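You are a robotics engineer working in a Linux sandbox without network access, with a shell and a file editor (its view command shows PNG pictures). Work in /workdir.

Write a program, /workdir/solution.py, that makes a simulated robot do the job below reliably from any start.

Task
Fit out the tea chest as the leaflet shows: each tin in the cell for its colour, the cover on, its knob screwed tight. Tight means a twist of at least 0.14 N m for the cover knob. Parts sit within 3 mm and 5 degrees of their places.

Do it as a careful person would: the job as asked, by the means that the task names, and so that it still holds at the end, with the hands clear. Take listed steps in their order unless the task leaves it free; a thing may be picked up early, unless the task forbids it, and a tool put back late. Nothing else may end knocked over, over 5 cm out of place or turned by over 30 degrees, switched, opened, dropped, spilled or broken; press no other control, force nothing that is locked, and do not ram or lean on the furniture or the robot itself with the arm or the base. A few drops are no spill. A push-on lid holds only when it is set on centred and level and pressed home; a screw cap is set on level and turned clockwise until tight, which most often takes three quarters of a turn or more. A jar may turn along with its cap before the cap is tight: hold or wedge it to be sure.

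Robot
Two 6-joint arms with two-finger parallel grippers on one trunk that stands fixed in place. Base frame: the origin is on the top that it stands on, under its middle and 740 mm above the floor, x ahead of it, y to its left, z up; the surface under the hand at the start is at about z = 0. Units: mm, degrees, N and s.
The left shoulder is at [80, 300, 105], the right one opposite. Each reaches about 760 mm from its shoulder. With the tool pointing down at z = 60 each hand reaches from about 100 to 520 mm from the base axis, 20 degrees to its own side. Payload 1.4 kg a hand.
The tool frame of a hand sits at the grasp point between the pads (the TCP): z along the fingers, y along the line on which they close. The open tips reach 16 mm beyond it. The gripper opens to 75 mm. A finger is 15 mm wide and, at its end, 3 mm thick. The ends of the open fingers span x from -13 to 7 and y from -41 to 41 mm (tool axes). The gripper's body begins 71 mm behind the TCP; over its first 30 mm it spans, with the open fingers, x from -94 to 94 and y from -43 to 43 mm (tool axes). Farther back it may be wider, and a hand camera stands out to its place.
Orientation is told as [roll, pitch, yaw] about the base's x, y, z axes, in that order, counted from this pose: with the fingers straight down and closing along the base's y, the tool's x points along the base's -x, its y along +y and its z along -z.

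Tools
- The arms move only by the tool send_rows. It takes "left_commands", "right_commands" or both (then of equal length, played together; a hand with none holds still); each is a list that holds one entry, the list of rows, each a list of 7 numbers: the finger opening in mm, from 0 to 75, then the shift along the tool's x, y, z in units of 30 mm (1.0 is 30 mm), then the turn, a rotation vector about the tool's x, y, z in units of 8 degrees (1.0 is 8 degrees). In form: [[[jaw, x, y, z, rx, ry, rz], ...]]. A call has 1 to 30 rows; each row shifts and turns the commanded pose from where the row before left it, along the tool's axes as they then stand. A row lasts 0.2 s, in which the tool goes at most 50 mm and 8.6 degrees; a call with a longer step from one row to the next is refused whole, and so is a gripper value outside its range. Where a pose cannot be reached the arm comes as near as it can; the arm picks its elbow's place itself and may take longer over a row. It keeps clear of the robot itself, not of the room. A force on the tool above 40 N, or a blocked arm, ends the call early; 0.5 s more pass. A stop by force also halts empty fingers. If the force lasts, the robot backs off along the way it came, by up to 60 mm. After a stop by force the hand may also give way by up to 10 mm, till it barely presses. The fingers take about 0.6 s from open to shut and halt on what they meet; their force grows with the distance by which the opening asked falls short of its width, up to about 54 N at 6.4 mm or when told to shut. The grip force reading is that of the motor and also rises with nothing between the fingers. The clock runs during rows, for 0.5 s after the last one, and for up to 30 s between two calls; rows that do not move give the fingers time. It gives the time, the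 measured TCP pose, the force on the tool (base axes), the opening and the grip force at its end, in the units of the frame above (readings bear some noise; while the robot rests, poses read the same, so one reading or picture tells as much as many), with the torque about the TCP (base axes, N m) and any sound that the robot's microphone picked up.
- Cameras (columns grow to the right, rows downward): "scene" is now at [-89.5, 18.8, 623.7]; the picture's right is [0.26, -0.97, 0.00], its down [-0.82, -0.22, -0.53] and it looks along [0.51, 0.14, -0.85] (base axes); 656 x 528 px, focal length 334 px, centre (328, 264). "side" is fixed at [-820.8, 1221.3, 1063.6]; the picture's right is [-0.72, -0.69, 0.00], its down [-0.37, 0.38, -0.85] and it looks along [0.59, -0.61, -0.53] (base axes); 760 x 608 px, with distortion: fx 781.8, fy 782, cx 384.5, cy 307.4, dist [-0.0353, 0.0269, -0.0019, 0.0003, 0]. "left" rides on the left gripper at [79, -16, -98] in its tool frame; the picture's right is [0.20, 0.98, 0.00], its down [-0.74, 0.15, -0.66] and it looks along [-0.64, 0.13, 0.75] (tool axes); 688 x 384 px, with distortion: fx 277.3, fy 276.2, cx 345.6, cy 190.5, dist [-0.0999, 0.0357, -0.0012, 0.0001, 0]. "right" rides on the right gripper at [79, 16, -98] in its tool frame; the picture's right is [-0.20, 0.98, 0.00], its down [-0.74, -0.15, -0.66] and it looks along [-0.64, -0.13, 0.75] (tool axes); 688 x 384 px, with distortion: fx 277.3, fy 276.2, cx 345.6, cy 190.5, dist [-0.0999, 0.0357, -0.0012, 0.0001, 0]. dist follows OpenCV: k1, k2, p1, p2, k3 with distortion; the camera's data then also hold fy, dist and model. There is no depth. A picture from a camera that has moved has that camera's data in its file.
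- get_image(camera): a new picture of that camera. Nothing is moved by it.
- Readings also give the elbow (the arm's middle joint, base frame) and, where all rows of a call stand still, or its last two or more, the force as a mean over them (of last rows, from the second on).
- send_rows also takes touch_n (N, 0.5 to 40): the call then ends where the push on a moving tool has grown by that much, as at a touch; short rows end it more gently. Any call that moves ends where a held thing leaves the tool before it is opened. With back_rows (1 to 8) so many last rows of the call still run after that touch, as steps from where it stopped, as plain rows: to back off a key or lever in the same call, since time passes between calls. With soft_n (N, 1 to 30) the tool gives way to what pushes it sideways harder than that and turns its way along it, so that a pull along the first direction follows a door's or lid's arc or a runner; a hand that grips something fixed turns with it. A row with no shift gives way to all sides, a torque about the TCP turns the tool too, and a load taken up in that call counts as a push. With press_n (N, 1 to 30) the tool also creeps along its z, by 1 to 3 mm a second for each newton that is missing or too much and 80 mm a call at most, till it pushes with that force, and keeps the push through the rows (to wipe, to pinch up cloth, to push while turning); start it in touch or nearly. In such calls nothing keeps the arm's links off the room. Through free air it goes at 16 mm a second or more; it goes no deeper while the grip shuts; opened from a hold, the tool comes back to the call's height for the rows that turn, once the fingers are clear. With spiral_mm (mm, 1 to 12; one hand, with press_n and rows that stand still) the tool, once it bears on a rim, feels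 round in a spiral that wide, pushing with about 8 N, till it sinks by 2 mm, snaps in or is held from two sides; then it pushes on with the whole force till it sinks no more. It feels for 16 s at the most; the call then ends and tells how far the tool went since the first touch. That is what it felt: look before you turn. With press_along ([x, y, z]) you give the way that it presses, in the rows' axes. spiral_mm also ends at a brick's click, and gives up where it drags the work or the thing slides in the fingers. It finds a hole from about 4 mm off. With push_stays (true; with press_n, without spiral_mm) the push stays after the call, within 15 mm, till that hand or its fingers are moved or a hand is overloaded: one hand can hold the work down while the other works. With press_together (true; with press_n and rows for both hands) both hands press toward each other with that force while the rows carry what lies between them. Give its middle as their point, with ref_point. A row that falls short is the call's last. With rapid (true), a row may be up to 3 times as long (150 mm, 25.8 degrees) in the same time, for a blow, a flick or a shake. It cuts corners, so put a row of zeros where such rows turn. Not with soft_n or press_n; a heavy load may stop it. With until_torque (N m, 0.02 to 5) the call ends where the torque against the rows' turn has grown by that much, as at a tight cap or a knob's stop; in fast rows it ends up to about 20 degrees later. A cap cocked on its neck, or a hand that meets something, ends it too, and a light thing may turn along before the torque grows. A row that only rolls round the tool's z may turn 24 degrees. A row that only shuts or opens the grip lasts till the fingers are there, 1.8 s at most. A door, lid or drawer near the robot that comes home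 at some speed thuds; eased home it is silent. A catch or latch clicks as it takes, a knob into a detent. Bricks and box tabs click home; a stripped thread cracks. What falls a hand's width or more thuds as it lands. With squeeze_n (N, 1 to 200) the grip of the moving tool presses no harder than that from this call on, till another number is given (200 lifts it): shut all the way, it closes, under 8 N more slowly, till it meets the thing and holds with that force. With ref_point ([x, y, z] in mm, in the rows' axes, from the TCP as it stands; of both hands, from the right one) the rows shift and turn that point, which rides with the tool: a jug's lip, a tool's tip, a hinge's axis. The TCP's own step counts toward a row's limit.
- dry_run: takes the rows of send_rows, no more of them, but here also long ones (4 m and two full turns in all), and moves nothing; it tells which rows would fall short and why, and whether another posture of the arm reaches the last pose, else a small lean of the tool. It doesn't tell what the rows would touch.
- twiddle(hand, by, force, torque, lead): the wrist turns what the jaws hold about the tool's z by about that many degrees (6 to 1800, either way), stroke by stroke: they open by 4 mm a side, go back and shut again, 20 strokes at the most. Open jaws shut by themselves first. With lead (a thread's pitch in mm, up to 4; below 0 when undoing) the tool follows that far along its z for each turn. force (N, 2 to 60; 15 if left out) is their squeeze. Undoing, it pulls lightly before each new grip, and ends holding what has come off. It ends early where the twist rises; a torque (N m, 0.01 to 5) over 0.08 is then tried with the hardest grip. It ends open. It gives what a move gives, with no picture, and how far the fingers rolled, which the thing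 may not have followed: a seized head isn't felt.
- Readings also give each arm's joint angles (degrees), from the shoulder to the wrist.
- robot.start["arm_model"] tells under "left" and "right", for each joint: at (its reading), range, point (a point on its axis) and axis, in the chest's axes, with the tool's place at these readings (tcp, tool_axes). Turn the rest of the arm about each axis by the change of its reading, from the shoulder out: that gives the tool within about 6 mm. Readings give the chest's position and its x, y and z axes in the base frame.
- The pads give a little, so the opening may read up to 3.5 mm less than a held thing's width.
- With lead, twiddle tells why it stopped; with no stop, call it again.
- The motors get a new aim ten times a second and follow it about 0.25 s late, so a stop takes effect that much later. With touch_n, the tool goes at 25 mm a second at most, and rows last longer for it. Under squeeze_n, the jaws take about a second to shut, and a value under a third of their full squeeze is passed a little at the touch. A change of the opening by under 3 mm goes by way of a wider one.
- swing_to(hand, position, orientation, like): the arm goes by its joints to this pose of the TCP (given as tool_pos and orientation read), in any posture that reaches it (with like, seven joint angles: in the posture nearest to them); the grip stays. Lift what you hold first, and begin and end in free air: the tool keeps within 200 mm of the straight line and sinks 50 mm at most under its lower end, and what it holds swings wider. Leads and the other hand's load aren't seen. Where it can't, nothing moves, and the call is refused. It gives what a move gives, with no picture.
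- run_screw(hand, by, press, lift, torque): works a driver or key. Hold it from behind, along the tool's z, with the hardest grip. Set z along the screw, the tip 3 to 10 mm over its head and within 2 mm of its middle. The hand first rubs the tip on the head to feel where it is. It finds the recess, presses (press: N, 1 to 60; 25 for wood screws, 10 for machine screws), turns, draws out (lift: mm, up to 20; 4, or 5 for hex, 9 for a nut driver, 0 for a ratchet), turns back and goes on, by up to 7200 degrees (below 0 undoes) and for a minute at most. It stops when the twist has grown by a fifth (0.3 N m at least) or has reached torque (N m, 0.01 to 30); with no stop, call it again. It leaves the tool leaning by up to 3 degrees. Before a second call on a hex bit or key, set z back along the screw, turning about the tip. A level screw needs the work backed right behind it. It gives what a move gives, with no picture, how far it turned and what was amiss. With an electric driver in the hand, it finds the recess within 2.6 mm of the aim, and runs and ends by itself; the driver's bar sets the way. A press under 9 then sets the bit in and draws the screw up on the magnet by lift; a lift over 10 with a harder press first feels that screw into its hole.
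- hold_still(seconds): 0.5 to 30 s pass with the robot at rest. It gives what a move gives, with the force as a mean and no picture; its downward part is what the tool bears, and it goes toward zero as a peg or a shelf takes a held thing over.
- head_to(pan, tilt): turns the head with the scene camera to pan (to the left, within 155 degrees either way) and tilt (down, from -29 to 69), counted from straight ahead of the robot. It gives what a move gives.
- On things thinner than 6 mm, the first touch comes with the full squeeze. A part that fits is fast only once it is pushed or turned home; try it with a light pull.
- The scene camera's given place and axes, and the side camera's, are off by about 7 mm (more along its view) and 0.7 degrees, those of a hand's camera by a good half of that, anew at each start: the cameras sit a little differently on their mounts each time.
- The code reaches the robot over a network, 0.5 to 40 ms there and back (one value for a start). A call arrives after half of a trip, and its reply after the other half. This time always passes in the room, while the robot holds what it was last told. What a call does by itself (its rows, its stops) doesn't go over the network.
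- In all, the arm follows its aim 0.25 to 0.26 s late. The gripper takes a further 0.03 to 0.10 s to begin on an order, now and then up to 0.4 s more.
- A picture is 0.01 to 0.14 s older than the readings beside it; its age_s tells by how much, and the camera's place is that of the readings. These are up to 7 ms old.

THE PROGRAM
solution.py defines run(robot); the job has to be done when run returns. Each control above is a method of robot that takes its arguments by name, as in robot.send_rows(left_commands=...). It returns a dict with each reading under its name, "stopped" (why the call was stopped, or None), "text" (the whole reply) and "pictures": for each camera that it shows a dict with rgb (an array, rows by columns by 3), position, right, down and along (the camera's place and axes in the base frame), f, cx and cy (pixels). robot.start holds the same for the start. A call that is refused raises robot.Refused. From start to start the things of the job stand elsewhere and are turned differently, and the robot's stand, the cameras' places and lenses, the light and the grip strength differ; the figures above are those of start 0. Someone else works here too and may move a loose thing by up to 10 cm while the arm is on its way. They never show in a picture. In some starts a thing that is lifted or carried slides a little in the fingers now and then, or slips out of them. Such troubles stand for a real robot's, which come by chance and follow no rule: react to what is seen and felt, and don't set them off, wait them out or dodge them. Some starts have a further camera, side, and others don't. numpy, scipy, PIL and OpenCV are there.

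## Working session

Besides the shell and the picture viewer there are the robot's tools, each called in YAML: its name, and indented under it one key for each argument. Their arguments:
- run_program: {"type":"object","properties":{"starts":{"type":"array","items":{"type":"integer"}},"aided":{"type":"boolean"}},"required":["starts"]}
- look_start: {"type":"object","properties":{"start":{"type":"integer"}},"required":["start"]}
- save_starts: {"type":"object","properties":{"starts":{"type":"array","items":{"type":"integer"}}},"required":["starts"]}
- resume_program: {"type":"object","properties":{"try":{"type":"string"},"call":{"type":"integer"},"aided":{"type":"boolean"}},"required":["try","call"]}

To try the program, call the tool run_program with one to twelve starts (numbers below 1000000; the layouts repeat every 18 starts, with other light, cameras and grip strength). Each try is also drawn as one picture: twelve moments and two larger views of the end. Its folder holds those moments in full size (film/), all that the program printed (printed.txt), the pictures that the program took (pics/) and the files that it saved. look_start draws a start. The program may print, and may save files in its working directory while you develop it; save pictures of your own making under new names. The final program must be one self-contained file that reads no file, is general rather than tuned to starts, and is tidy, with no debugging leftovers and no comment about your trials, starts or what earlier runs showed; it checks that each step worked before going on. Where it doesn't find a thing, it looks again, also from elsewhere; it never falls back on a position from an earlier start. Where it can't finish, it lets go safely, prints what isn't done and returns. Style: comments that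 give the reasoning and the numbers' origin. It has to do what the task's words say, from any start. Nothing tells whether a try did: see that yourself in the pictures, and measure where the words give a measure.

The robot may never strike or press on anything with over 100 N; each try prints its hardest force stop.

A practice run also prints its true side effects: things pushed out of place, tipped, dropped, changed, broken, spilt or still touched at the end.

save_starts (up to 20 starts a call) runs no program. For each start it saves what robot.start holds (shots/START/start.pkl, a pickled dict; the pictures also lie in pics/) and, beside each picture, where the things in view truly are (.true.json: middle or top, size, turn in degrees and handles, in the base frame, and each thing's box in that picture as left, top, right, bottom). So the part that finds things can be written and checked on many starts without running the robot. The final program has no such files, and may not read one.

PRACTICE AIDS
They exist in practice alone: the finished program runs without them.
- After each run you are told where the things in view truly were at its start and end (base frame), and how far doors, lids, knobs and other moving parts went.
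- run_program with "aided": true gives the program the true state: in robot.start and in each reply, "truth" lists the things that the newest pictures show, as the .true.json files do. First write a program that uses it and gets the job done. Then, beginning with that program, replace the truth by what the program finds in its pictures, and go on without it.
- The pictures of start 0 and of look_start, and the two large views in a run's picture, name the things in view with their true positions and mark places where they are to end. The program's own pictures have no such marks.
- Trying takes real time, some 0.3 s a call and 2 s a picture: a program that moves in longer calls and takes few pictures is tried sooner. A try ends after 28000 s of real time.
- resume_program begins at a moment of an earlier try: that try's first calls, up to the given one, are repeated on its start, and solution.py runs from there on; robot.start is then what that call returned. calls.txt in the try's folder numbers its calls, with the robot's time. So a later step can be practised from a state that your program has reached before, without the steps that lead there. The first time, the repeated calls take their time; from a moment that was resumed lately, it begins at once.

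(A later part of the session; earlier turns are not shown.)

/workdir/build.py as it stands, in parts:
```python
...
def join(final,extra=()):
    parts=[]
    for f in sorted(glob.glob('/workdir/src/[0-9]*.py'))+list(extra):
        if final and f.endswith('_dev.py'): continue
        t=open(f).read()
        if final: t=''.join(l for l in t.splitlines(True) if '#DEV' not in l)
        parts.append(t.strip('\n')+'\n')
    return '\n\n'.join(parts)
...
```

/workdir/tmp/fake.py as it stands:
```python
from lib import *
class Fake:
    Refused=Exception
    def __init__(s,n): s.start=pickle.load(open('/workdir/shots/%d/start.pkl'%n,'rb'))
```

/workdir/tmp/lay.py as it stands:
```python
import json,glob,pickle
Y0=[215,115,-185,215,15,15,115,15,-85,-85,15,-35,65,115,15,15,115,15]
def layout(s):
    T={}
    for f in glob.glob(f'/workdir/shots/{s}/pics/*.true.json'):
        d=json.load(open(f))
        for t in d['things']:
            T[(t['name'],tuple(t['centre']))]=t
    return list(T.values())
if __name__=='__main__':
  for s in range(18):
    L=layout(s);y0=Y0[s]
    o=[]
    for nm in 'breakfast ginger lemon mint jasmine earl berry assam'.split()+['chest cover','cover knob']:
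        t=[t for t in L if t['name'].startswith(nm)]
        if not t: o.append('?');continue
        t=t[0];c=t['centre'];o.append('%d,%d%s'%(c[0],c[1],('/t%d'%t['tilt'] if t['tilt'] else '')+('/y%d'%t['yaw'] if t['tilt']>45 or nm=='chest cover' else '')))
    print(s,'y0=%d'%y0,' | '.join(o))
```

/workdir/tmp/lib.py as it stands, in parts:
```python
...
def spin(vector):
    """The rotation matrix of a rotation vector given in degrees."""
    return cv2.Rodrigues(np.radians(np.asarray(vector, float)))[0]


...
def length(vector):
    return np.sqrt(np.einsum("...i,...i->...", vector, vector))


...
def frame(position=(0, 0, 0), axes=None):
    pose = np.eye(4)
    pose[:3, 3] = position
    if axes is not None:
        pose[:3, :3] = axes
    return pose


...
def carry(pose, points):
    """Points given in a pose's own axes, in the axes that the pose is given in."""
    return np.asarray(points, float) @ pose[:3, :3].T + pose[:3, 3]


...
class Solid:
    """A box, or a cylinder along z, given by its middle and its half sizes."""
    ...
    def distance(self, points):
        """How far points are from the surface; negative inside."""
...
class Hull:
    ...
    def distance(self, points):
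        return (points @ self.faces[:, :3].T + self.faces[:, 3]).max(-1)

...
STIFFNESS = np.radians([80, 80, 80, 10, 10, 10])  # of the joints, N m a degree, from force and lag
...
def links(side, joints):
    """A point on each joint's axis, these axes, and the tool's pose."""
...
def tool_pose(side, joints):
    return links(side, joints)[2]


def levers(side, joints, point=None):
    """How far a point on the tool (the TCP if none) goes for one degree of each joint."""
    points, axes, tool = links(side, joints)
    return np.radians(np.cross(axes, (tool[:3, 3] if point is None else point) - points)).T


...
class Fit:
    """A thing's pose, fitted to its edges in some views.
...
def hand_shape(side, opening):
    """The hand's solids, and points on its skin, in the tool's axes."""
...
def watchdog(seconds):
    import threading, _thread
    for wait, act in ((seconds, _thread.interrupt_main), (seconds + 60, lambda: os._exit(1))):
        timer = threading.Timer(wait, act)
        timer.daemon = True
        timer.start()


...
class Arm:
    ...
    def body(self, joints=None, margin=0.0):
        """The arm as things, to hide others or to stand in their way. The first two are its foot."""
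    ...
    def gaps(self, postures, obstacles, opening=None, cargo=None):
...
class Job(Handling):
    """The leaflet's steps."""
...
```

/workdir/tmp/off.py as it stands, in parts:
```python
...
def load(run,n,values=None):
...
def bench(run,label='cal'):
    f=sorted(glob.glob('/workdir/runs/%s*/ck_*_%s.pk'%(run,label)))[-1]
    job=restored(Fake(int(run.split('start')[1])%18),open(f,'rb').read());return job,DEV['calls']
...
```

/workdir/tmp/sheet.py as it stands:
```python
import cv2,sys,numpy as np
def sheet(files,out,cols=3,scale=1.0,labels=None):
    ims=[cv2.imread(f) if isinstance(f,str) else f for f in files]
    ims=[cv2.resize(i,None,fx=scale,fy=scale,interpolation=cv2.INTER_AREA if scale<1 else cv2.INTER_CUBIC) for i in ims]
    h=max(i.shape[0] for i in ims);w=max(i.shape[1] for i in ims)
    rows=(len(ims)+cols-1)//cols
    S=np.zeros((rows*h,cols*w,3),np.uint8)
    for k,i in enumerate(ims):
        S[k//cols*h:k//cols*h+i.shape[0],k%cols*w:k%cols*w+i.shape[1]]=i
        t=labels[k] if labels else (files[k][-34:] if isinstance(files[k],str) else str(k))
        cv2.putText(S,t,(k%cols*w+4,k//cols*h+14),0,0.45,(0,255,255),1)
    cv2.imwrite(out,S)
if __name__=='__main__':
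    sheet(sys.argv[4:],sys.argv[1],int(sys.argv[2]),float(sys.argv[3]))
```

```bash
cd /workdir && ./lg 026_start19 "CHECKPOINT lemon" 170 | sed '/CHECKPOINT mint/q'; echo; ./lg 026_start23 "^.266 " 190 | sed '/CHECKPOINT breakfast/q'
```

```text
[344 491] CHECKPOINT lemon tin real 539 cpu 116 mem 390
[344 491] plan mint tin 49 4.0 right home tilt 15 [2 0 31.] [49 -8 125 62 90 45.] [38 33 74 67 76 101.]
[348 498] refit mint tin [-2.4 3.6 -0.7 7.3 3.8 -0.2] 104 merit 0.82 share 0.82 exposed 1.00 [0.82 0.57 0.86 0.44]
[351 500] refit mint tin [1.1 -0.3 1.8 -0.7 0 0.] 91 merit 0.70 share 0.70 exposed 1.00 [0.7 0.48 0.68 0.6]
[352 502] settled 0 [0.25 0.68 0.73] [0.13 0.01 0.2]
[353 504] at hold [1.8 0.1 0.4 -0.1 -0.1 0.1] 70.0
[355 505] settled 1 [-0.53 -0.38 1.85] [0.23 -0.21 -0.24]
[356 506] gripped 48.2 [-0.1 0.4 -0.4 -0.1 0.1 0.]
[357 508] CHECKPOINT held mint tin real 552 cpu 119 mem 390
[361 513] load mint tin [-0.33 0.21 -1.1 -0.61 0.37 -0.] 86 0.84 [0.09 0.08 0.21 0.13 0.15 0.2] w 48.2
[361 513] chest [-0.06 -0.01 -0.29 0.29 0.14 -0.11] 155 0.92 [0.08 0.09 0.2 0.11 0.09 0.06]
[362 514] settled 0 [-0.42 -0.13 -0.42] [-0.02 0.04 -0.1]
[363 516] tin [-0.32 1.6 34.69]
[366 518] settled 1 [-0.52 -0.01 -0.6] [-0.11 0.12 0.08]
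[367 519] tin [-0.18 0.34 34.79]
[369 521] settled 0 [0.25 0.07 0.1] [-0.03 -0.14 0.16]
[370 522] tin [-0.24 0.18 34.99]
[375 526] settled 3 [-0.41 -0.5 -1.73] [-0.05 0.2 -0.12]
[376 528] tin [-0.58 1.31 34.89]
[377 528] SETBACK the mint tin doesn't go into its cell [([367.0, 33.0, 101.0], -167.0, 6)]
[378 530] CHECKPOINT recover real 571 cpu 119 mem 390
[380 531] load mint tin [0.84 -0.34 0.4 -0.32 -1.33 -0.] 84 0.82 [0.11 0.1 0.2 0.17 0.18 0.2] w 48.0
[380 531] plan mint tin 1 10.7 right home tilt 14 [2 -0 30.] [38 32 56 83 75 100.] [39 30 80 63 78 114.]
[384 535] load mint tin [-0.38 -0.02 -0.23 -0.16 0.61 -0.] 84 0.84 [0.1 0.09 0.2 0.15 0.16 0.2] w 47.9
[384 535] chest [-0.02 0.06 -0.18 -0.05 0.42 0.09] 145 0.86 [0.08 0.08 0.19 0.11 0.1 0.07]
[386 537] settled 1 [0.28 0.66 0.85] [0.25 -0.07 0.12]
[387 538] tin [-0.46 0.71 35.01]
[390 540] settled 1 [0.85 0.26 0.31] [0.38 -0.25 -0.11]
[391 542] tin [-0.37 0.27 35.11]
[396 546] settled 3 [-0.46 -0.57 1.18] [-0.04 0.16 -0.1]
[397 547] tin [-1.82 -0.36 35.09]
[399 549] settled 0 [0.54 0.67 1.72] [0.15 -0.33 0.19]
[400 550] tin [0.27 0.15 35.06]
[401 551] SETBACK the mint tin doesn't go into its cell [([367.0, 33.0, 101.0], -179.0, 5)]
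[402 553] CHECKPOINT recover real 595 cpu 121 mem 390
[404 553] load mint tin [0.35 -0.1 0.01 -0.12 -0.64 -0.] 81 0.81 [0.12 0.1 0.2 0.17 0.19 0.2] w 47.7
[404 553] plan mint tin 1 10.4 right home tilt 14 [2 -0 30.] [39 27 63 78 76 113.] [39 31 77 65 77 112.]
[408 557] load mint tin [0.08 0.03 -0.11 0 -0.31 -0.] 81 0.80 [0.1 0.09 0.19 0.16 0.16 0.2] w 47.7
[408 557] chest [-0.54 -0.09 -0.53 -0.28 0.36 0.11] 137 0.88 [0.08 0.09 0.2 0.11 0.09 0.07]
[412 561] settled 3 [0.1 0.53 -0.81] [0.04 -0.08 0.11]
[413 562] tin [-0.49 -1.68 28.1]
[414 564] tin [-1.06 -0.13 -0.71]
[419 568] chest [0.97 -0.16 -1.33 -0.59 0.23 -0.14] 138 0.90 [0.08 0.08 0.18 0.11 0.09 0.07]
[419 568] refit mint tin [1.4 0 -0.1 -0.1 0.2 0.] 100 merit 0.85 share 0.85 exposed 0.90 [0.85]
[419 568] CHECKPOINT mint tin real 610 cpu 123 mem 390

[266 391] refit breakfast tin [-1.8 0.1 0.4 -0.1 0.1 -0.] 0 merit 0.00 share 0.00 exposed 1.00 [0 0 0 0.]
[266 391] SETBACK the breakfast tin isn't where it was expected [([289.0, -213.0, 43.0], -124.0, 0)]
[267 393] CHECKPOINT recover real 467 cpu 108 mem 388
[276 402] spot breakfast tin 0.78 (([299.71, -203.85, 42.74]), ([-0.01, 0 , 1.]))
[276 402] plan breakfast tin 27 7.9 right home tilt 30 [2 0 27.] [12 -20 135 42 68 -40.] [53 33 74 42 94 12.]
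[280 409] refit breakfast tin [-2.1 0 -1.1 0.1 178 -3.2] 32 merit 0.25 share 0.80 exposed 0.39 [0.74 0.7 0.8 0.79]
[280 409] SETBACK the breakfast tin lies otherwise than it seemed [([289.0, -213.0, 43.0], -124.0, 0)]
[281 411] CHECKPOINT recover real 484 cpu 113 mem 388
[281 411] plan breakfast tin 18 42.6 left (([333., 523., 24.]), ([0.91, -0.41, 0.])) tilt 130 [-4 0 -30.] [60 34 83 15 65 -20.] [-69 20 121 41 50 84.]
[286 450] refit breakfast tin [2.2 1.1 -0.4 2.1 -0.6 0.] 49 merit 0.88 share 0.88 exposed 0.53 [0.89 0.88 0.87 0.86]
[288 452] settled 1 [-0.98 -0.43 2.85] [-0.32 0.02 -0.09]
[289 454] at hold [1.3 0.1 -0.1 0 0.2 -0.1] 70.0
[290 456] gripped 46.7 [0.8 0.2 1.2 0 -0.3 0.1]
[291 457] CHECKPOINT held breakfast tin real 537 cpu 145 mem 388
[295 470] load breakfast tin [-0.7 0.25 -2.06 -0.13 -0.92 -0.] 65 0.75 [0.23 0.07 0.11 0.16 0.42 0.2] w 46.7
[299 476] plan breakfast tin 23 22.6 left (([173., 513., 24.]), ([-0.98, -0.21, 0.])) tilt 90 [-5 0 -27.] [-50 13 112 53 89 103.] [-51 6 120 52 90 -41.]
[303 508] refit breakfast tin [2 2.1 -0.6 -0 -177.5 -0.8] 70 merit 0.73 share 0.73 exposed 0.93 [0.61 0.63 0.8 0.73]
[303 508] SETBACK the breakfast tin lies otherwise than it seemed [([335.0, 515.0, 24.0], 65.0, 90)]
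[304 510] CHECKPOINT recover real 612 cpu 175 mem 388
[304 510] plan breakfast tin 17 16.0 left home tilt 45 [1 0 27.] [-57 13 118 40 47 -81.] [10 17 114 44 44 93.]
[308 518] refit breakfast tin [-2.2 -0.7 -0.7 -0.8 1.1 0.] 106 merit 0.82 share 0.82 exposed 1.00 [0.82 0.82 0.72 0.74]
[309 520] settled 0 [0.45 1.56 -0.04] [-0.27 -0.25 0.34]
[310 522] at hold [-0.4 -0.7 1 0.1 0.1 -0.2] 66.25
[311 523] gripped 46.7 [-0 -0.1 0.1 0 -0.1 -0.]
[312 525] CHECKPOINT held breakfast tin real 622 cpu 176 mem 388
[316 533] load breakfast tin [-2.16 -0.17 0.36 -0.63 4.13 0.02] 88 0.78 [0.06 0.09 0.18 0.16 0.14 0.2] w 46.7
[316 533] chest [0.23 1.36 -0.94 -0.48 0.45 0.3] 227 0.87 [0.06 0.09 0.13 0.08 0.11 0.05]
[320 536] settled 3 [0.01 0.86 0.92] [-0.09 -0.14 -0.04]
[321 538] tin [1.55 -4.39 36.82]
[324 540] settled 1 [-0.27 -0.13 -0.22] [-0.06 -0.19 -0.06]
[325 541] tin [1.28 -3.94 36.53]
[327 543] settled 0 [0.29 0.26 -0.12] [0.13 -0.27 -0.06]
[328 544] tin [0.63 -3.86 36.53]
[330 546] settled 0 [0.34 -0.06 -0.57] [-0.16 -0.13 -0.04]
[331 547] tin [0.87 -3.89 36.53]
[332 548] SETBACK the breakfast tin doesn't go into its cell [([367.0, 96.0, 99.0], -125.0, 5)]
[333 550] CHECKPOINT recover real 644 cpu 177 mem 388
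[335 550] load breakfast tin [0.35 -0.18 -0.8 -0.18 -0.39 0.] 88 0.80 [0.09 0.12 0.21 0.21 0.19 0.2] w 46.7
[335 550] plan breakfast tin 1 12.9 left home tilt 49 [2 -0 27.] [9 11 103 62 39 91.] [9 31 97 66 41 67.]
[339 554] load breakfast tin [0.13 0.05 0.35 0.01 -0.27 -0.] 84 0.75 [0.11 0.14 0.2 0.24 0.21 0.2] w 46.7
[339 554] chest [-1.67 0.1 -0.22 -0.35 0.92 0.05] 245 0.89 [0.05 0.09 0.12 0.07 0.11 0.04]
[343 557] settled 3 [0.22 -0.15 0.34] [0.01 -0.07 0.07]
[344 559] tin [-0.33 -3.99 36.53]
[352 565] settled 6 [0.09 0.67 -1.53] [0.23 -0.09 -0.06]
[353 566] tin [-0.87 -4.37 36.52]
[355 568] settled 0 [0.14 -0.27 -1.01] [-0.15 -0.02 -0.01]
[356 569] tin [-1.35 0.81 24.88]
[357 571] tin [-0.47 0.52 2.18]
[362 575] chest [-0.38 -0.34 -0.31 -0.13 0.91 -0.13] 250 0.87 [0.05 0.08 0.11 0.07 0.11 0.04]
[362 575] refit breakfast tin [2.3 -0.7 1.2 0.2 0.4 -0.] 105 merit 0.39 share 0.82 exposed 1.00 [0.82]
[362 575] CHECKPOINT breakfast tin real 668 cpu 179 mem 388
```

```bash
cd /workdir && ./lg 026_start26 "CHECKPOINT on stud" 150; grep -h "tighten" runs/02[56]*/log.txt | sed 's/  */ /g' | cut -c1-150; sed -n '/^673 /,/^69[0-9] /p' runs/026_start26/moves.txt | sed 's/  */ /g' | cut -c1-190
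```

```text
[608 963] CHECKPOINT on stud real 923 cpu 174 mem 390
[608 963] screw right 20 15.000000000427692 [36.88 17.64 81.63 78.11 75.51 -75.69] [37.54 17.81 81.4 78.69 104.71 76.04]
[611 967] refit knob [0.7 -0.8 -0.8 -0.4 -0.5 -0.] 57 merit 0.86 share 0.86 exposed 1.00 [0.86 0.5]
[615 979] stroke 0.07 0.31 28.7 [0.53 -1.51 0.8 0.58 0.31 -0.17]
[619 991] stroke 0.04 0.71 29.0 [0.12 -1.06 0.25 0.48 0.48 -0.45]
[623 1004] stroke 0.08 0.50 29.0 [-0.4 -1.36 0.71 0.36 0.48 -0.07]
[627 1016] stroke 0.05 0.61 28.7 [-0.21 -1.16 0.09 0.24 0.44 -0.22]
[631 1029] stroke 0.06 0.20 28.7 [-0.66 -0.95 0.07 0.62 0.13 -0.02]
[635 1042] stroke 0.06 0.61 29.0 [-0.62 -0.78 -0.03 0.35 0.37 -0.25]
[639 1054] stroke 0.04 0.61 29.0 [-1.05 -0.23 -0.43 0.19 0.31 -0.18]
[643 1067] stroke 0.02 0.31 28.7 [-0.61 -0.42 -0.84 0.57 0.31 -0.09]
[647 1079] stroke 0.09 0.51 28.7 [-1.57 0.23 -1.34 0.18 0.02 -0.18]
[651 1092] stroke 0.01 0.41 28.7 [-1.01 0.59 -2.68 0.61 0.43 -0.22]
[655 1104] stroke 0.04 0.40 29.0 [-1.18 0.71 -2.57 0.72 0.56 -0.16]
[659 1117] stroke 0.07 0.50 28.7 [-0.98 1.01 -2.6 0.35 0.45 -0.22]
[663 1129] stroke 0.08 0.61 28.7 [-1.01 1.27 -2.76 0.45 0.48 -0.36]
[667 1142] stroke 0.19 1.51 28.4 [-8.21 0.01 -1.07 1.48 -1.4 -1.24]
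[678 1155] settled 7 [-6.55 -5.63 -2.52] [-0.06 0.21 -0.21]
[679 1156] SETBACK the right arm doesn't come to its aim [([338.0, -84.0, 117.0], -165.0, 0)]
[680 1158] CHECKPOINT recover real 1073 cpu 176 mem 390
[680 1158] screw right 20 15.000000000427692 [36.88 17.64 81.63 78.11 75.51 -75.69] [37.54 17.81 81.4 78.69 104.71 76.04]
[683 1160] refit knob [2.1 0.9 -4.4 3.6 -2 0.1] 46 merit 0.85 share 0.85 exposed 0.82 [0.85 0.5]
[687 1171] REPLY send_rows stopped in row 18 (right hand): the held thing left the tool; the commanded pose is now the measured one {'stopped in row 1
[687 1171] SETBACK the right arm stopped in row 18 (right hand): the held thing left the tool; the commanded pose is now the measured one [([337.0, -8
[689 1174] CHECKPOINT recover real 1086 cpu 177 mem 390
[689 1174] screw right 20 15.000000000427692 [36.88 17.64 81.63 78.11 75.51 -75.69] [37.54 17.81 81.4 78.69 104.71 76.04]
[692 1177] refit knob [1.9 -0.6 -0.9 -1.2 1.1 0.] 43 merit 0.83 share 0.83 exposed 0.79 [0.83 0.59]
[696 1187] REPLY send_rows stopped in row 13 (right hand): the held thing left the tool; the commanded pose is now the measured one {'stopped in row 1
[696 1187] SETBACK the right arm stopped in row 13 (right hand): the held thing left the tool; the commanded pose is now the measured one [([337.0, -8
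[698 1190] CHECKPOINT recover real 1097 cpu 177 mem 390
[698 1190] screw right 20 15.000000000427692 [36.88 17.64 81.63 78.11 75.51 -75.69] [37.54 17.81 81.4 78.69 104.71 76.04]
[701 1192] refit knob [-2.9 1.5 0.1 -0.3 -0.4 -0.] 45 merit 0.87 share 0.87 exposed 0.79 [0.87 0.6]
[705 1204] stroke 0.27 2.58 28.7 [-0.37 0.15 -0.27 -0.33 -0.19 -1.95]
[709 1210] settled 1 [-0.4 -0.51 -1.27] [-0.27 -0.03 -0.27]
[712 1213] tighten [0.31 0.46]
[715 1216] CHECKPOINT knob real 1115 cpu 178 mem 390
[716 1219] END real 1116 cpu 178
[595 984] tighten [0.18 0.23 0.27 0.26 0.29 0.27 0.28 0.44]
[691 1176] tighten [0.3 0.48]
[706 1260] tighten [0.43]
[599 941] tighten [0.19 0.46]
[712 1213] tighten [0.31 0.46]
[672 1103] tighten [0.26 0.45]
[643 1040] tighten [0.23 0.42]
673 r at [343.3 -59.5 133.6] q [37. 16. 84. 66. 89. -4.] lag [ 0.07 -3.04 3.98 -1.96 -0.29 0.27] F [1. 1.2 0.9] M [0. 0.03 0.02] w 44.6
674 r at [343.1 -59.2 133.6] q [37. 16. 84. 66. 89. -4.] lag [ 0.12 -3.07 4.02 -2. -0.54 0.15] F [1.5 1.5 0.4] M [-0.03 0. -0.02] w 44.6
675 r at [342.8 -58.9 133.6] q [37. 16. 84. 66. 89. -4.] lag [ 0.09 -3.08 4.04 -2.03 -0.67 -0.19] F [1.3 1.6 1.5] M [-0.03 0.01 -0.01] w 44.6
676 r at [342.8 -58.9 133.6] q [37. 16. 84. 66. 89. -4.] lag [ 0.08 -3.09 4.05 -2.05 -0.82 -0.33] F [ 1.5 1.2 -0.1] M [ 0.01 -0.02 -0.02] w 44.6
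677 r at [342.9 -58.8 134.2] q [37. 16. 84. 66. 89. -4.] lag [ 0.04 -3.04 4.11 -2.07 -0.46 0.18] F [1.4 2.2 0.7] M [0.03 0.03 0.02] w 44.6
678 r at [342.7 -58.2 134.2] q [37. 16. 84. 66. 89. -4.] lag [-0. -3.1 4.24 -2.19 -0.72 0.09] F [0.9 0.7 1.5] M [-0.01 -0.02 0.02] w 44.6
679 r at [348.5 -54.7 139.4] q [37. 17. 81. 68. 89. -4.] lag [ 0.04 -1.5 2.99 -1.31 -0.32 0. ] F [-2. -0.8 -1.4] M [0.01 0.01 0. ] w 44.6
680 r at [354.4 -50.9 188.4] q [37. 21. 64. 80. 90. -3.] lag [ 0.02 -1.94 3.49 -1.4 -0.16 0. ] F [-2.5 -2.1 -2.3] M [ 0.02 0.01 -0.03] w 44.6
681 r at [342.8 -59.1 163.4] q [37. 17. 76. 73. 89. -4.] lag [ 0.04 -3.34 4.37 -2.21 -0.66 -0.4 ] F [3.2 2.6 2.3] M [-0.05 0.01 -0.02] w 56.4
682 r at [342.1 -59.1 163. ] q [37. 17. 76. 73. 89. -4.] lag [-0.03 -3.3 4.22 -2.22 -0.68 -0.39] F [2.2 1.9 1.5] M [-0.03 0.07 -0.03] w 56.4
684 r at [342.4 -61.2 133.6] q [37. 15. 85. 66. 90. -4.] lag [ 0.27 -2.95 3.84 -1.9 -0.08 0.37] F [3.7 2.4 1.7] M [-0.03 0.06 0.01] w 56.4
685 r at [341.7 -60.4 135.7] q [ 37. 19. 79. 79. 76. -75.] lag [-0.07 -1.64 2.96 -1.18 -1.03 -0.56] F [-1.1 -1.2 -1.3] M [ 0.01 -0.03 -0.01] w 56.4
686 r at [338.1 -61.9 135.2] q [ 37. 19. 79. 80. 75. -75.] lag [-0.05 -1.99 3.33 -2.47 -0.64 -0.45] F [-2. -1.2 -0.4] M [ 0.03 -0.14 0.02] w 28.7
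687 r at [353.7 -63. 137.1] q [ 37. 17. 82. 69. 103. 39.] lag [ 0.78 0.73 -0.29 9.59 1.57 37.17] F [3.2 2.4 0.7] M [-0.03 -0.06 -0.02] w 3.6
688 r at [353.6 -62.7 137. ] q [ 37. 17. 82. 69. 103. 40.] lag [-0.04 -0.01 0. 0.02 0.02 -0.01] F [0.7 0.6 0.3] M [-0.02 -0.01 -0.04] w 13.9
689 r at [352.5 -64.2 183. ] q [ 37. 17. 71. 79. 103. 40.] lag [ 0.29 0.86 -1.16 0.67 0.45 0.18] F [-2.6 -2.1 -3.1] M [-0.01 -0.03 0. ] w 13.9
690 r at [332.5 -61.9 161.6] q [37. 14. 80. 72. 88. -4.] lag [ 0.03 -0.7 0.54 -0.8 0.39 -0.24] F [2.2 2.2 2.8] M [-0.02 0.03 0.01] w 55.8
```

```bash
cd /workdir && ./lg 026_start29 "CHECKPOINT mint" 200 | sed '/CHECKPOINT jasm/q' | grep -v "CHECKP\|settled"; grep -E "^(374|375|381|382|399|400) " runs/026_start29/moves.txt | sed 's/  */ /g' | cut -c1-100; grep -h "meet the other" runs/02[56]*/log.txt | cut -c1-200;  grep -E "^(37|38) " runs/025_start18/moves.txt | cut -c1-100;  grep -E "^(46[0-4]) " runs/026_start19/moves.txt | cut -c1-100
```

```text
[367 533] plan jasmine tin 37 19.8 left home tilt 50 [1 0 26.] [92 49 59 72 127 98.] [72 6 131 26 136 -106.]
[372 544] refit jasmine tin [-1.6 -1 -3.3 -0.7 -0.4 -0.] 109 merit 0.83 share 0.83 exposed 1.00 [0.83 0.83 0.73 0.73]
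[375 548] REPLY send_rows None {'left hand out of reach, approached as far as the arm can': "row 3 (row 3: the arm would meet the robot's body; short by 5.0 mm and 0.0 degrees)"}
[375 548] SETBACK the left arm fell short [([154.0, -163.0, 24.0], 93.0, 90)]
[376 549] plan jasmine tin 38 26.0 left home tilt 45 [1 0 27.] [93 50 58 75 131 101.] [71 12 119 42 132 -92.]
[381 559] refit jasmine tin [-0.2 0 2.3 0.3 0.1 -0.] 115 merit 0.87 share 0.87 exposed 1.00 [0.87 0.87 0.77 0.78]
[382 561] REPLY send_rows None {'left hand out of reach, approached as far as the arm can': "row 1 (row 1: the arm would meet the robot's body; short by 5.0 mm and 0.0 degrees)"}
[382 561] SETBACK the left arm fell short [([154.0, -163.0, 24.0], 93.0, 90)]
[384 563] plan jasmine tin 40 27.4 right home tilt 50 [1 0 26.] [95 -16 144 60 130 94.] [77 26 105 36 140 -102.]
[389 577] refit jasmine tin [0.6 2.6 0.4 0.5 0.1 -0.] 106 merit 0.81 share 0.81 exposed 1.00 [0.8 0.81 0.7 0.64]
[389 577] SETBACK the jasmine tin lies otherwise than it seemed [([154.0, -163.0, 24.0], 93.0, 90)]
[390 579] plan jasmine tin 39 30.9 left home tilt 45 [1 0 27.] [94 41 75 57 133 101.] [71 12 119 42 132 -92.]
[395 592] refit jasmine tin [-0.1 -1.8 -1 -0.5 -0.2 -0.] 107 merit 0.84 share 0.84 exposed 1.00 [0.84 0.84 0.77 0.77]
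[400 596] REPLY send_rows None {'left hand out of reach, approached as far as the arm can': "row 2 (row 2: the arm would meet the robot's body; short by 4.0 mm and 0.0 degrees)"}
[400 596] SETBACK the left arm fell short [([154.0, -163.0, 24.0], 93.0, 90)]
[401 598] plan jasmine tin 37 24.6 right (([363., -528., 24.]), ([-0.98, -0.21, 0.])) tilt 90 [-5 0 0.] [47 -13 138 53 91 46.] [-34 29 89 59 92 -44.]
[406 631] refit jasmine tin [0.6 0.8 2.3 0.5 -0.1 0.] 84 merit 0.82 share 0.82 exposed 1.00 [0.82 0.82 0.65 0.66]
[408 634] at hold [0.7 -0.4 -1 0 0.1 -0.2] 70.0
[409 636] gripped 46.8 [0.1 -0.2 0.7 0.3 0.1 -0.1]
[413 645] load jasmine tin [-0.72 0.14 -0.08 0 0.14 0.] 91 0.85 [0.13 0.06 0.08 0.11 0.11 0.2] w 46.8
[417 651] plan jasmine tin 16 16.3 right home tilt 45 [1 0 27.] [-57 9 124 25 51 -60.] [76 25 103 40 135 -102.]
[421 656] refit jasmine tin [-0 0.1 -0 0 -0.5 0.] 101 merit 0.77 share 0.77 exposed 1.00 [0.77 0.77 0.69 0.69]
[423 660] at hold [-0.3 0.4 -0 -0.2 -0 0.1] 58.75
[424 661] gripped 46.5 [0.4 -0.3 0.7 0.2 -0.1 0.]
[430 675] load jasmine tin [-0.93 0.99 -2.52 0.26 0.93 0.] 87 0.82 [0.13 0.11 0.26 0.19 0.24 0.2] w 46.5
[430 675] chest [-0.5 0.38 -0.93 0.17 0.19 -0.07] 259 0.86 [0.06 0.08 0.12 0.05 0.07 0.03]
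[433 678] tin [0.43 1.3 26.56]
[434 680] tin [1.94 2.6 -0.72]
[439 684] chest [1.1 -0.4 -0.56 0.04 -0.1 -0.07] 254 0.87 [0.05 0.06 0.09 0.04 0.06 0.03]
[439 684] refit jasmine tin [1.7 2.1 -0.8 0.1 -0.2 0.] 75 merit 0.87 share 0.87 exposed 1.00 [0.87]
374 l at [ 143.7 -160.2 51.6] q [ 91. 48. 52. 79. 126. 98.] lag [-0.26 -0.57 0.3 -0.17 -0.15 0.2 ] F
375 l at [ 143.9 -161.3 40.7] q [ 91. 48. 55. 76. 126. 98.] lag [ 0.05 1.05 4.49 -4.18 0.56 0.1 ] F 
382 l at [ 141.7 -157.8 53. ] q [ 93. 50. 52. 81. 131. 101.] lag [ 0.14 1.26 0.08 -0.47 -0.1 -0.27] 
399 l at [ 142.6 -155.9 52.1] q [ 93. 38. 72. 63. 132. 102.] lag [ 0.19 -0.74 -0.42 0.27 0.44 0.11] 
400 l at [ 142.9 -154.7 36.4] q [ 93. 40. 73. 61. 132. 102.] lag [ 0.09 1.55 2.25 -4.24 0.07 -0.42] 
[38 68] REPLY send_rows None {'right hand out of reach, approached as far as the arm can': 'row 4 (row 4: the arm would meet the other arm; short by 11.0 mm and 3.0 degrees)'}
[463 659] REPLY send_rows None {'right hand out of reach, approached as far as the arm can': 'row 4 (row 4: the arm would meet the other arm; short by 12.0 mm and 4.0 degrees)'}
[464 660] REPLY send_rows None {'right hand out of reach, approached as far as the arm can': 'row 1 (row 1: the arm would meet the other arm; short by 12.0 mm and 4.0 degrees)'}
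[506 744] REPLY send_rows None {'right hand out of reach, approached as far as the arm can': 'row 5 (row 5: the arm would meet the other arm; short by 10.0 mm and 3.0 degrees)'}
37 l at [ 88.7 463.6 249.3] q [-80. -40. 105.  75.  90.   0.] lag [ 0.46 -0.26 -0.11  0.33  0.24  0.
38 r at [282.3 125.6 200.2] q [ 78.  12.  96.  32. 122. -81.] lag [ 4.96  1.49  1.59 -0.29  8.66  8.
460 l at [ 105.9 -151.4  186.2] q [ 97.  27.  60.  63. 109. -49.] lag [ 0.35 -1.38  1.28  0.03 -0.26
461 l at [ 105.3 -150.8  185.6] q [ 97.  27.  60.  63. 109. -49.] lag [ 0.27 -1.32  1.09  0.01 -0.27
463 r at [ 226.6 -339.3  245.7] q [-18. -40. 105.  75.  90.  -1.] lag [-7.3   0.37  0.35 -0.52  0.24
464 r at [ 226.6 -339.4  245.7] q [-18. -40. 105.  75.  90.  -1.] lag [-7.29 -0.4   0.35  0.59  0.23
```

```bash
cd /workdir && sed -n '/^659 /,/^672 /p' runs/026_start26/moves.txt | sed 's/  */ /g' | cut -c1-190; grep -E "^ *66[3-9]" runs/026_start26/calls.txt | cut -c1-300; ls runs/026_start26 | grep -v "^v\|^ck"; cat runs/026_start26/printed.txt | head
```

```text
659 r at [337.2 -61.8 134.4] q [ 38. 19. 80. 80. 104. 76.] lag [ 0.15 -0.99 1.93 -1.63 0.78 0.5 ] F [-2.2 -3.4 0.1] M [0.06 0.09 0.07] w 28.7
660 r at [340.2 -62.6 134.9] q [ 38. 19. 79. 80. 105. 76.] lag [ 0.12 -1.6 2.78 -1.97 -0.1 0.41] F [-2. -2.3 -1.2] M [0.05 0.06 0.02] w 43.6
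661 r at [342.5 -61.6 135.3] q [ 37. 19. 79. 79. 76. -76.] lag [-0.08 -1.47 2.75 -1.38 -0.74 -0.37] F [0.7 0.2 0.6] M [-0.02 -0.04 0.02] w 43.6
662 r at [338.7 -63.1 135.3] q [ 37. 19. 79. 80. 75. -76.] lag [-0.06 -1.46 2.76 -2.38 -0.35 -0.47] F [-1.4 -0.3 0.2] M [-0.05 -0.1 -0.04] w 28.7
663 r at [337.3 -61.6 134.6] q [ 38. 19. 79. 80. 104. 76.] lag [ 0.14 -1.2 2.22 -1.85 0.79 0.61] F [-4. -3.6 0.3] M [ 0.28 -0.06 0.08] w 28.7
664 r at [337.2 -62.1 134.7] q [ 37. 19. 79. 80. 104. 76.] lag [ 0.23 -1.19 2.23 -1.94 0.89 0.61] F [0.3 0. 0. ] M [0. 0.02 0.04] w 43.6
665 r at [342.6 -61.5 134.9] q [ 37. 19. 79. 79. 76. -75.] lag [-0.13 -1.41 2.64 -1.08 -0.99 -0.79] F [-1.6 -0.7 -1.3] M [ 0.01 0. -0.06] w 43.6
666 r at [338.6 -63.3 135.7] q [ 37. 19. 79. 81. 75. -76.] lag [-0.06 -1.77 3.17 -2.77 -0.48 -0.39] F [-2.3 -1.2 -0.4] M [-0.01 -0.09 0.01] w 29.0
667 r at [342.2 -67.3 134.8] q [ 37. 20. 78. 81. 106. 75.] lag [ 0.32 -2.1 3.39 -2.69 -1.3 1.51] F [-3.1 -3.7 -0.3] M [ 0.11 -0.08 0.19] w 28.4
668 r at [342.9 -65.7 135.1] q [ 37. 20. 78. 81. 106. 76.] lag [ 0.3 -2.07 3.42 -2.48 -0.99 0.21] F [-0.9 -1.3 -0.9] M [-0.04 -0.01 0.02] w 44.6
669 r at [342.7 -59.9 134.3] q [37. 16. 83. 67. 91. 4.] lag [-0.02 -3.02 4.02 -2.19 -0.84 -0.54] F [ 0.7 0. -0.9] M [-0.05 -0.01 -0.04] w 44.6
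670 r at [342.5 -59.8 133.7] q [37. 16. 84. 67. 89. -4.] lag [-0.05 -3.09 4.01 -2.21 -0.95 -0.38] F [3. 2.1 1.1] M [ 0.01 0.05 -0.01] w 44.6
671 r at [342.4 -59.5 134.2] q [37. 16. 84. 67. 89. -4.] lag [-0.07 -3.02 4.07 -2.21 -1. 0.08] F [2.4 1.3 1.5] M [-0.04 0.01 0.01] w 44.6
672 r at [343.2 -59.3 133.6] q [37. 16. 84. 66. 89. -4.] lag [ 0.01 -3. 3.91 -1.9 -0.85 -0.31] F [1.1 2. 1.3] M [-0.03 0.01 -0.04] w 44.6
663 1129.4 s send_rows
664 1131.0 s send_rows
665 1136.0 s send_rows
666 1137.7 s send_rows
667 1142.4 s send_rows
668 1143.5 s send_rows
669 1146.3 s send_rows
calls.txt
film
film.png
log.txt
moves.txt
pics
printed.txt
solution.py
```

```bash
cd /workdir/tmp && cat > ds.py <<'EOF'
from lib import *
import re,sys,glob
def rows(run):
    for l in open(glob.glob('/workdir/runs/%s*/moves.txt'%run)[0]):
        g=[np.array(x.split(),float) for x in re.findall(r'\[([^\]]*)\]',l)]
        n,a=l.split()[:2]
        yield int(n),a,*g
def desync(a,q,lag,F,M):
    side=1 if a=='l' else -1
    pts,ax,tool=links(side,q)
    tau=np.cross(ax,tool[:3,3]-pts)@F*1e-3+ax@M
    d=lag+tau/STIFFNESS
    return d,levers(side,q)@d,d@ax
if __name__=='__main__':
  for run in sys.argv[1:]:
    print(run)
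    R=list(rows(run))
    for a in 'lr':
        r=[x for x in R if x[1]==a]
        D=np.array([np.r_[desync(a,*x[3:])[1:]] for x in r]);n=np.array([x[0] for x in r])
        for k in np.array_split(np.arange(len(r)),7): print(' ',a,n[k[0]],np.median(D[k],0).round(1),D[k].std(0).round(1))
EOF
python3 ds.py 026_start26 026_start33
```

```text
026_start26
  l 1 [-2.4  1.2 -2.   1.2 -0.2 -0. ] [6.  7.  9.9 2.7 2.5 0.6]
  l 121 [-1.9  2.1 -2.3  0.9  0.3 -0.2] [10.3 12.6  7.3  3.6  3.1  0.6]
  l 191 [-0.9 -0.6  0.4 -0.   0.2 -0.1] [ 8.1 13.5  8.1  3.8  2.4  0.5]
  l 224 [-1.  -0.6 -0.5  0.3  0.3 -0.2] [ 8.9 18.4 10.6  5.1  2.8  0.6]
  l 257 [ 0.7 -1.6 -1.1 -0.5 -0.6 -0.1] [ 8.2 20.  11.5  5.5  2.6  0.8]
  l 464 [ 0.7 -1.5  1.1  0.  -0.2 -0.2] [10.2 10.   7.7  3.   3.1  0.4]
  l 553 [ 7.8 -5.8  3.9 -0.7 -2.9 -0.2] [16.1  9.3 14.2  3.1  4.8  0.3]
  r 2 [ 0.9 -0.2  1.2 -0.2 -0.4  0.1] [8.9 7.  6.9 2.3 2.8 0.6]
  r 142 [ 2.1  0.8  0.  -0.3 -0.4 -0.1] [9.6 5.8 5.  1.7 2.7 0.4]
  r 328 [ 1.1 -1.2 -0.5 -0.2 -0.3 -0.1] [6.9 5.9 4.2 1.5 1.9 0.5]
  r 394 [ 0.8 -1.2 -0.4  0.2 -0.5 -0.1] [7.3 7.3 5.9 2.  2.1 0.5]
  r 497 [ 1.2 -0.9 -0.7 -0.  -0.2  0. ] [9.4 6.3 4.7 1.8 2.7 0.4]
  r 600 [-10.5  -7.8  -3.9  -1.7   2.6   0.1] [9.4 7.9 4.3 2.1 2.6 0.4]
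  r 658 [-0.9 -1.9 -0.6  0.2 -0.6 -0. ] [13.4 10.1  5.8  2.9  4.   9.4]
026_start33
  l 1 [-0.3  0.3  0.   0.1 -0.   0. ] [6.5 7.  6.1 2.4 2.2 0.8]
  l 173 [ 1.4  1.6 -1.3  0.2  0.2 -0. ] [10.1  7.7  4.3  2.1  2.8  0.5]
  l 224 [ 1.2  0.1 -0.6 -0.1 -0.   0.1] [ 9.6 12.3  6.4  3.4  2.8  0.5]
  l 272 [ 3.1 -2.2  0.8 -0.4 -0.5  0.1] [ 8.8 11.3  6.   3.1  2.3  0.6]
  l 430 [ 4.   0.   2.4 -0.  -0.6 -0.1] [13.1  8.9  7.8  2.6  3.8  0.4]
  l 556 [-3.5  4.6 -2.8  1.6  1.3  0. ] [11.6 10.1  6.5  2.9  3.2  0.4]
  l 604 [-6.   8.7 -3.5  2.5  1.7  0. ] [9.6 8.  6.3 2.4 2.8 0.4]
  r 2 [ 1.3 -1.5  0.2  0.2 -0.3  0.1] [7.4 8.7 8.8 3.  2.4 0.7]
  r 101 [-1.9  3.6 -2.5  1.   0.8  0.1] [16.6 10.2  8.9  2.9  4.6  0.6]
  r 159 [ 1.1 -1.4  0.1 -0.4 -0.3  0.2] [6.1 5.7 4.2 1.6 1.7 0.4]
  r 338 [-0.3  0.5  0.4  0.1  0.   0.2] [10.8  9.   6.   2.6  3.   0.5]
  r 381 [ 0.3  1.8  0.8  0.7 -0.1 -0. ] [6.3 5.4 4.5 1.6 1.7 0.5]
  r 418 [ 1.5  0.4  1.8 -0.1 -0.7 -0.1] [17.9 11.7 10.2  3.3  5.2  0.5]
  r 478 [ 4.1  5.1  2.9  1.3 -1.7 -0.1] [7.5 7.8 4.2 2.1 2.  0.4]
```

```bash
cd /workdir && cat > solution.py <<'EOF'
import numpy as np
def run(robot):
    def send(rows,**k): return robot.send_rows(left_commands=[[list(map(float,r)) for r in rows]],**k)
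    def read(label):
        send([[60,.5,.5,-.5,0,0,0],[60,0,0,0,0,0,0],[60,-.5,-.5,.5,0,0,0],[60,0,0,0,0,0,0]])
        r=send([[60,0,0,0,0,0,0]])
        print(label,r['left_tool_pos'],r['left_orientation'])
    read('a');read('a')
    for _ in range(20): send([[60,.0004,0,0,0,0,0]]*30)
    read('b 7.2 by .0004')
    for _ in range(2): send([[60,.004,0,0,0,0,0]]*30)
    read('c 7.2 by .004')
    ax=np.array([.2588,0,.9659])
    for _ in range(10): send([[60,0,0,0,*ax]]*7+[[60,0,0,0,*-ax]]*14+[[60,0,0,0,*ax]]*7)
    read('d turns')
    for _ in range(10):
        send([[0,0,0,0,0,0,0]]*2,squeeze_n=20);send([[60,0,0,0,0,0,0]]*2,squeeze_n=200)
    read('e grips')
    for _ in range(10): send([[60,0,0,0,0,0,0]]*30)
    read('f nothing')
    for _ in range(10): send([[60,0,0,0,0,0,.002]]*30)
    read('g 4.8 deg by .002')
EOF
```

```text
(no output)
```

run_program:
  starts: [0]
  aided: true

```text
start 0: the program ran to its end; ended at 409 s after 88 calls; force stops 0; side effects: none; picture: runs/027_start0/film.png
truly, at the start (base frame, mm): long divider middle [478.0, 215.0, 27.0], turned -90.0 degrees; short divider middle [248.0, 515.0, 27.0], turned -90.0 degrees; short divider middle [293.0, 515.0, 27.0], turned -90.0 degrees; short divider middle [338.0, 515.0, 27.0], turned -90.0 degrees; breakfast tea tin middle [126.0, 46.0, 35.0], turned 77.0 degrees; ginger tea tin middle [184.0, 146.0, 39.0], turned 102.0 degrees; lemon tea tin middle [103.0, -155.0, 35.0], turned -39.0 degrees; mint tea tin middle [367.0, 40.0, 43.0], turned 157.0 degrees; jasmine tea tin middle [443.0, -28.0, 43.0], turned -178.0 degrees; earl grey tea tin middle [246.0, -280.0, 35.0], turned 57.0 degrees; berry tea tin middle [294.0, -55.0, 43.0], turned -80.0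 degrees; assam tea tin middle [206.0, 0.0, 43.0], turned 179.0 degrees; chest cover middle [443.0, 507.0, 56.0], turned -90.0 degrees; cover knob middle [119.0, 503.0, 16.0], turned -10.0 degrees; tea chest middle [338.0, 215.0, 33.0], turned -90.0 degrees; prep board middle [363.0, 215.0, 11.0], turned -90.0 degrees
truly, at the end (base frame, mm): long divider middle [478.0, 215.0, 27.0], turned -90.0 degrees; short divider middle [248.0, 515.0, 27.0], turned -90.0 degrees; short divider middle [293.0, 515.0, 27.0], turned -90.0 degrees; short divider middle [338.0, 515.0, 27.0], turned -90.0 degrees; breakfast tea tin middle [126.0, 46.0, 35.0], turned 77.0 degrees; ginger tea tin middle [184.0, 146.0, 39.0], turned 102.0 degrees; lemon tea tin middle [103.0, -155.0, 35.0], turned -39.0 degrees; mint tea tin middle [367.0, 40.0, 43.0], turned 157.0 degrees; jasmine tea tin middle [443.0, -28.0, 43.0], turned -178.0 degrees; earl grey tea tin middle [246.0, -280.0, 35.0], turned 57.0 degrees; berry tea tin middle [294.0, -55.0, 43.0], turned -80.0 degrees; assam tea tin middle [206.0, 0.0, 43.0], turned 179.0 degrees; chest cover middle [443.0, 507.0, 56.0], turned -90.0 degrees; cover knob middle [119.0, 503.0, 16.0], turned -10.0 degrees; tea chest middle [338.0, 215.0, 33.0], turned -90.0 degrees; prep board middle [363.0, 215.0, 11.0], turned -90.0 degrees
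a [393.1, 297.6, 125.5] [-0.3, 0.7, 0.0]
a [393.9, 297.9, 127.4] [-0.3, 0.4, 0.0]
b 7.2 by .0004 [394.0, 296.6, 126.3] [-0.3, 0.6, 0.0]
c 7.2 by .004 [387.4, 297.8, 124.2] [-0.3, 0.7, 0.0]
d turns [387.0, 299.2, 123.6] [-0.1, 0.6, 0.1]
e grips [386.5, 297.1, 125.2] [-0.2, 0.5, -0.1]
f nothing [386.6, 298.1, 125.3] [-0.2, 0.7, -0.1]
g 4.8 deg by .002 [388.2, 299.0, 124.0] [-0.2, 0.7, -5.7]
```

```bash
cd /workdir/tmp && cat > q4.py <<'EOF'
from off import *
watchdog(400)
for run,l,r in (('025_start18',[-80,-40,105,75,90,0],[78,12,96,32,122,-81]),('026_start19',[97,27,60,63,109,-49],[-18,-40,105,75,90,-1])):
    job,_=bench(run);L,R=job.arms;L.joints=np.array(l,float);R.joints=np.array(r,float);L.opening=R.opening=75
    print(L.gaps([L.joints],R.body()).ravel(),R.gaps([R.joints],L.body()).ravel())
    for a in job.arms: a.calibration.values=a.calibration.values*0
    print(L.gaps([L.joints],R.body()).ravel(),R.gaps([R.joints],L.body()).ravel())
for q in ((91,48,55,76,126,98),(93,50,52,81,131,101),(93,40,73,61,132,102)):
    tool=tool_pose(1,np.array(q,float));P=carry(tool,hand_shape(1,70)[1])
    print(tool[:3,3],Solid([60,-300,0],(38,101,60)).distance(P).min(),[m.distance(P).min().round() for m in Job(Fake(11)).mast],P.min(0),P.max(0))
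EOF
OMP_NUM_THREADS=1 python3 q4.py
```

```text
[409.48 379.45 284.    50.25  20.19  18.31] [183.   137.67  18.16  11.64 226.26 140.24]
[415.53 384.88 287.13  59.06  38.15  33.14] [190.23 147.97  35.61  28.34 240.95 161.2 ]
[159.36  81.99  25.16  42.8  152.85  67.13] [485.05 494.44 330.9  107.28  62.75 -27.75]
[172.67  87.07  25.66  28.23 135.49  61.36] [479.58 486.53 327.25 103.1   53.72 -16.97]
[ 114.14 -179.63   50.99] 5.881673480801706 [np.float64(94.0), np.float64(117.0), np.float64(323.0)] [ -37.09 -236.87   30.81] [ 165.39 -114.33  233.32]
[ 111.76 -174.17   54.47] 3.960469541779285 [np.float64(87.0), np.float64(111.0), np.float64(315.0)] [ -41.71 -232.98   35.7 ] [ 153.77 -111.13  232.78]
[ 114.51 -174.93   42.55] 3.355642268203468 [np.float64(85.0), np.float64(103.0), np.float64(324.0)] [ -38.96 -226.83   17.81] [155.96 -98.13 217.99]
```

```bash
cd /workdir/tmp && cat > q5.py <<'EOF'
from off import *
from lay import Y0
import re,sys
watchdog(550)
def cases(runs):
  for d in runs:
    run=d.split('/')[-1];s=int(run.split('start')[1])
    job,_=bench(run)
    for l in open(d+'/log.txt'):
        m=re.match(r'\[(\d+) \d+\] refit (.*) tin .* \[(\S+ +){3}\S+ *\]$',l)
        if not m: continue
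        n=int(m[1]);p=[t for t in job.tins if t.name.startswith(m[2])][0]
        v=load(run,n);T=[t for t in v.d['truth'] if t['name'].startswith(m[2])]
        if not T: continue
        t=T[0];c=carry(job.board.pose,np.array(t['centre'])-[338,Y0[s%18],0])
        if length((c-v.d['tool'][:3,3])[:2])>50: continue
        pose=frame(c,spin((t['yaw']+90)*Z)@spin(90*Y)) if t['tilt']>45 else frame(c)
        yield run,n,p,v,t,pose,job
if __name__=='__main__':
  C=[]
  for run,n,p,v,t,pose,job in cases(sorted(glob.glob('/workdir/runs/02[56]_*'))):
    F=[Fit(p,[v],g,[3,3,2,6,6,.01]) for g in (pose,pose@frame(axes=spin(180*Y)))]
    C.append((run,n,p.name,t['tilt'],[f.pose for f in F]))
    print(run[-2:],n,p.name[:4],t['tilt'],'|',' | '.join('%d/%d %d/%d'%(f.found[f.kinds==0].sum(),(f.kinds==0).sum(),f.found[f.kinds>0].sum(),(f.kinds>0).sum()) for f in F if f.count))
  pickle.dump(C,open('flips.pk','wb'))
EOF
OMP_NUM_THREADS=1 python3 q5.py | paste - - | column -t -s$'\t'
```

```text
bash: column: command not found
```

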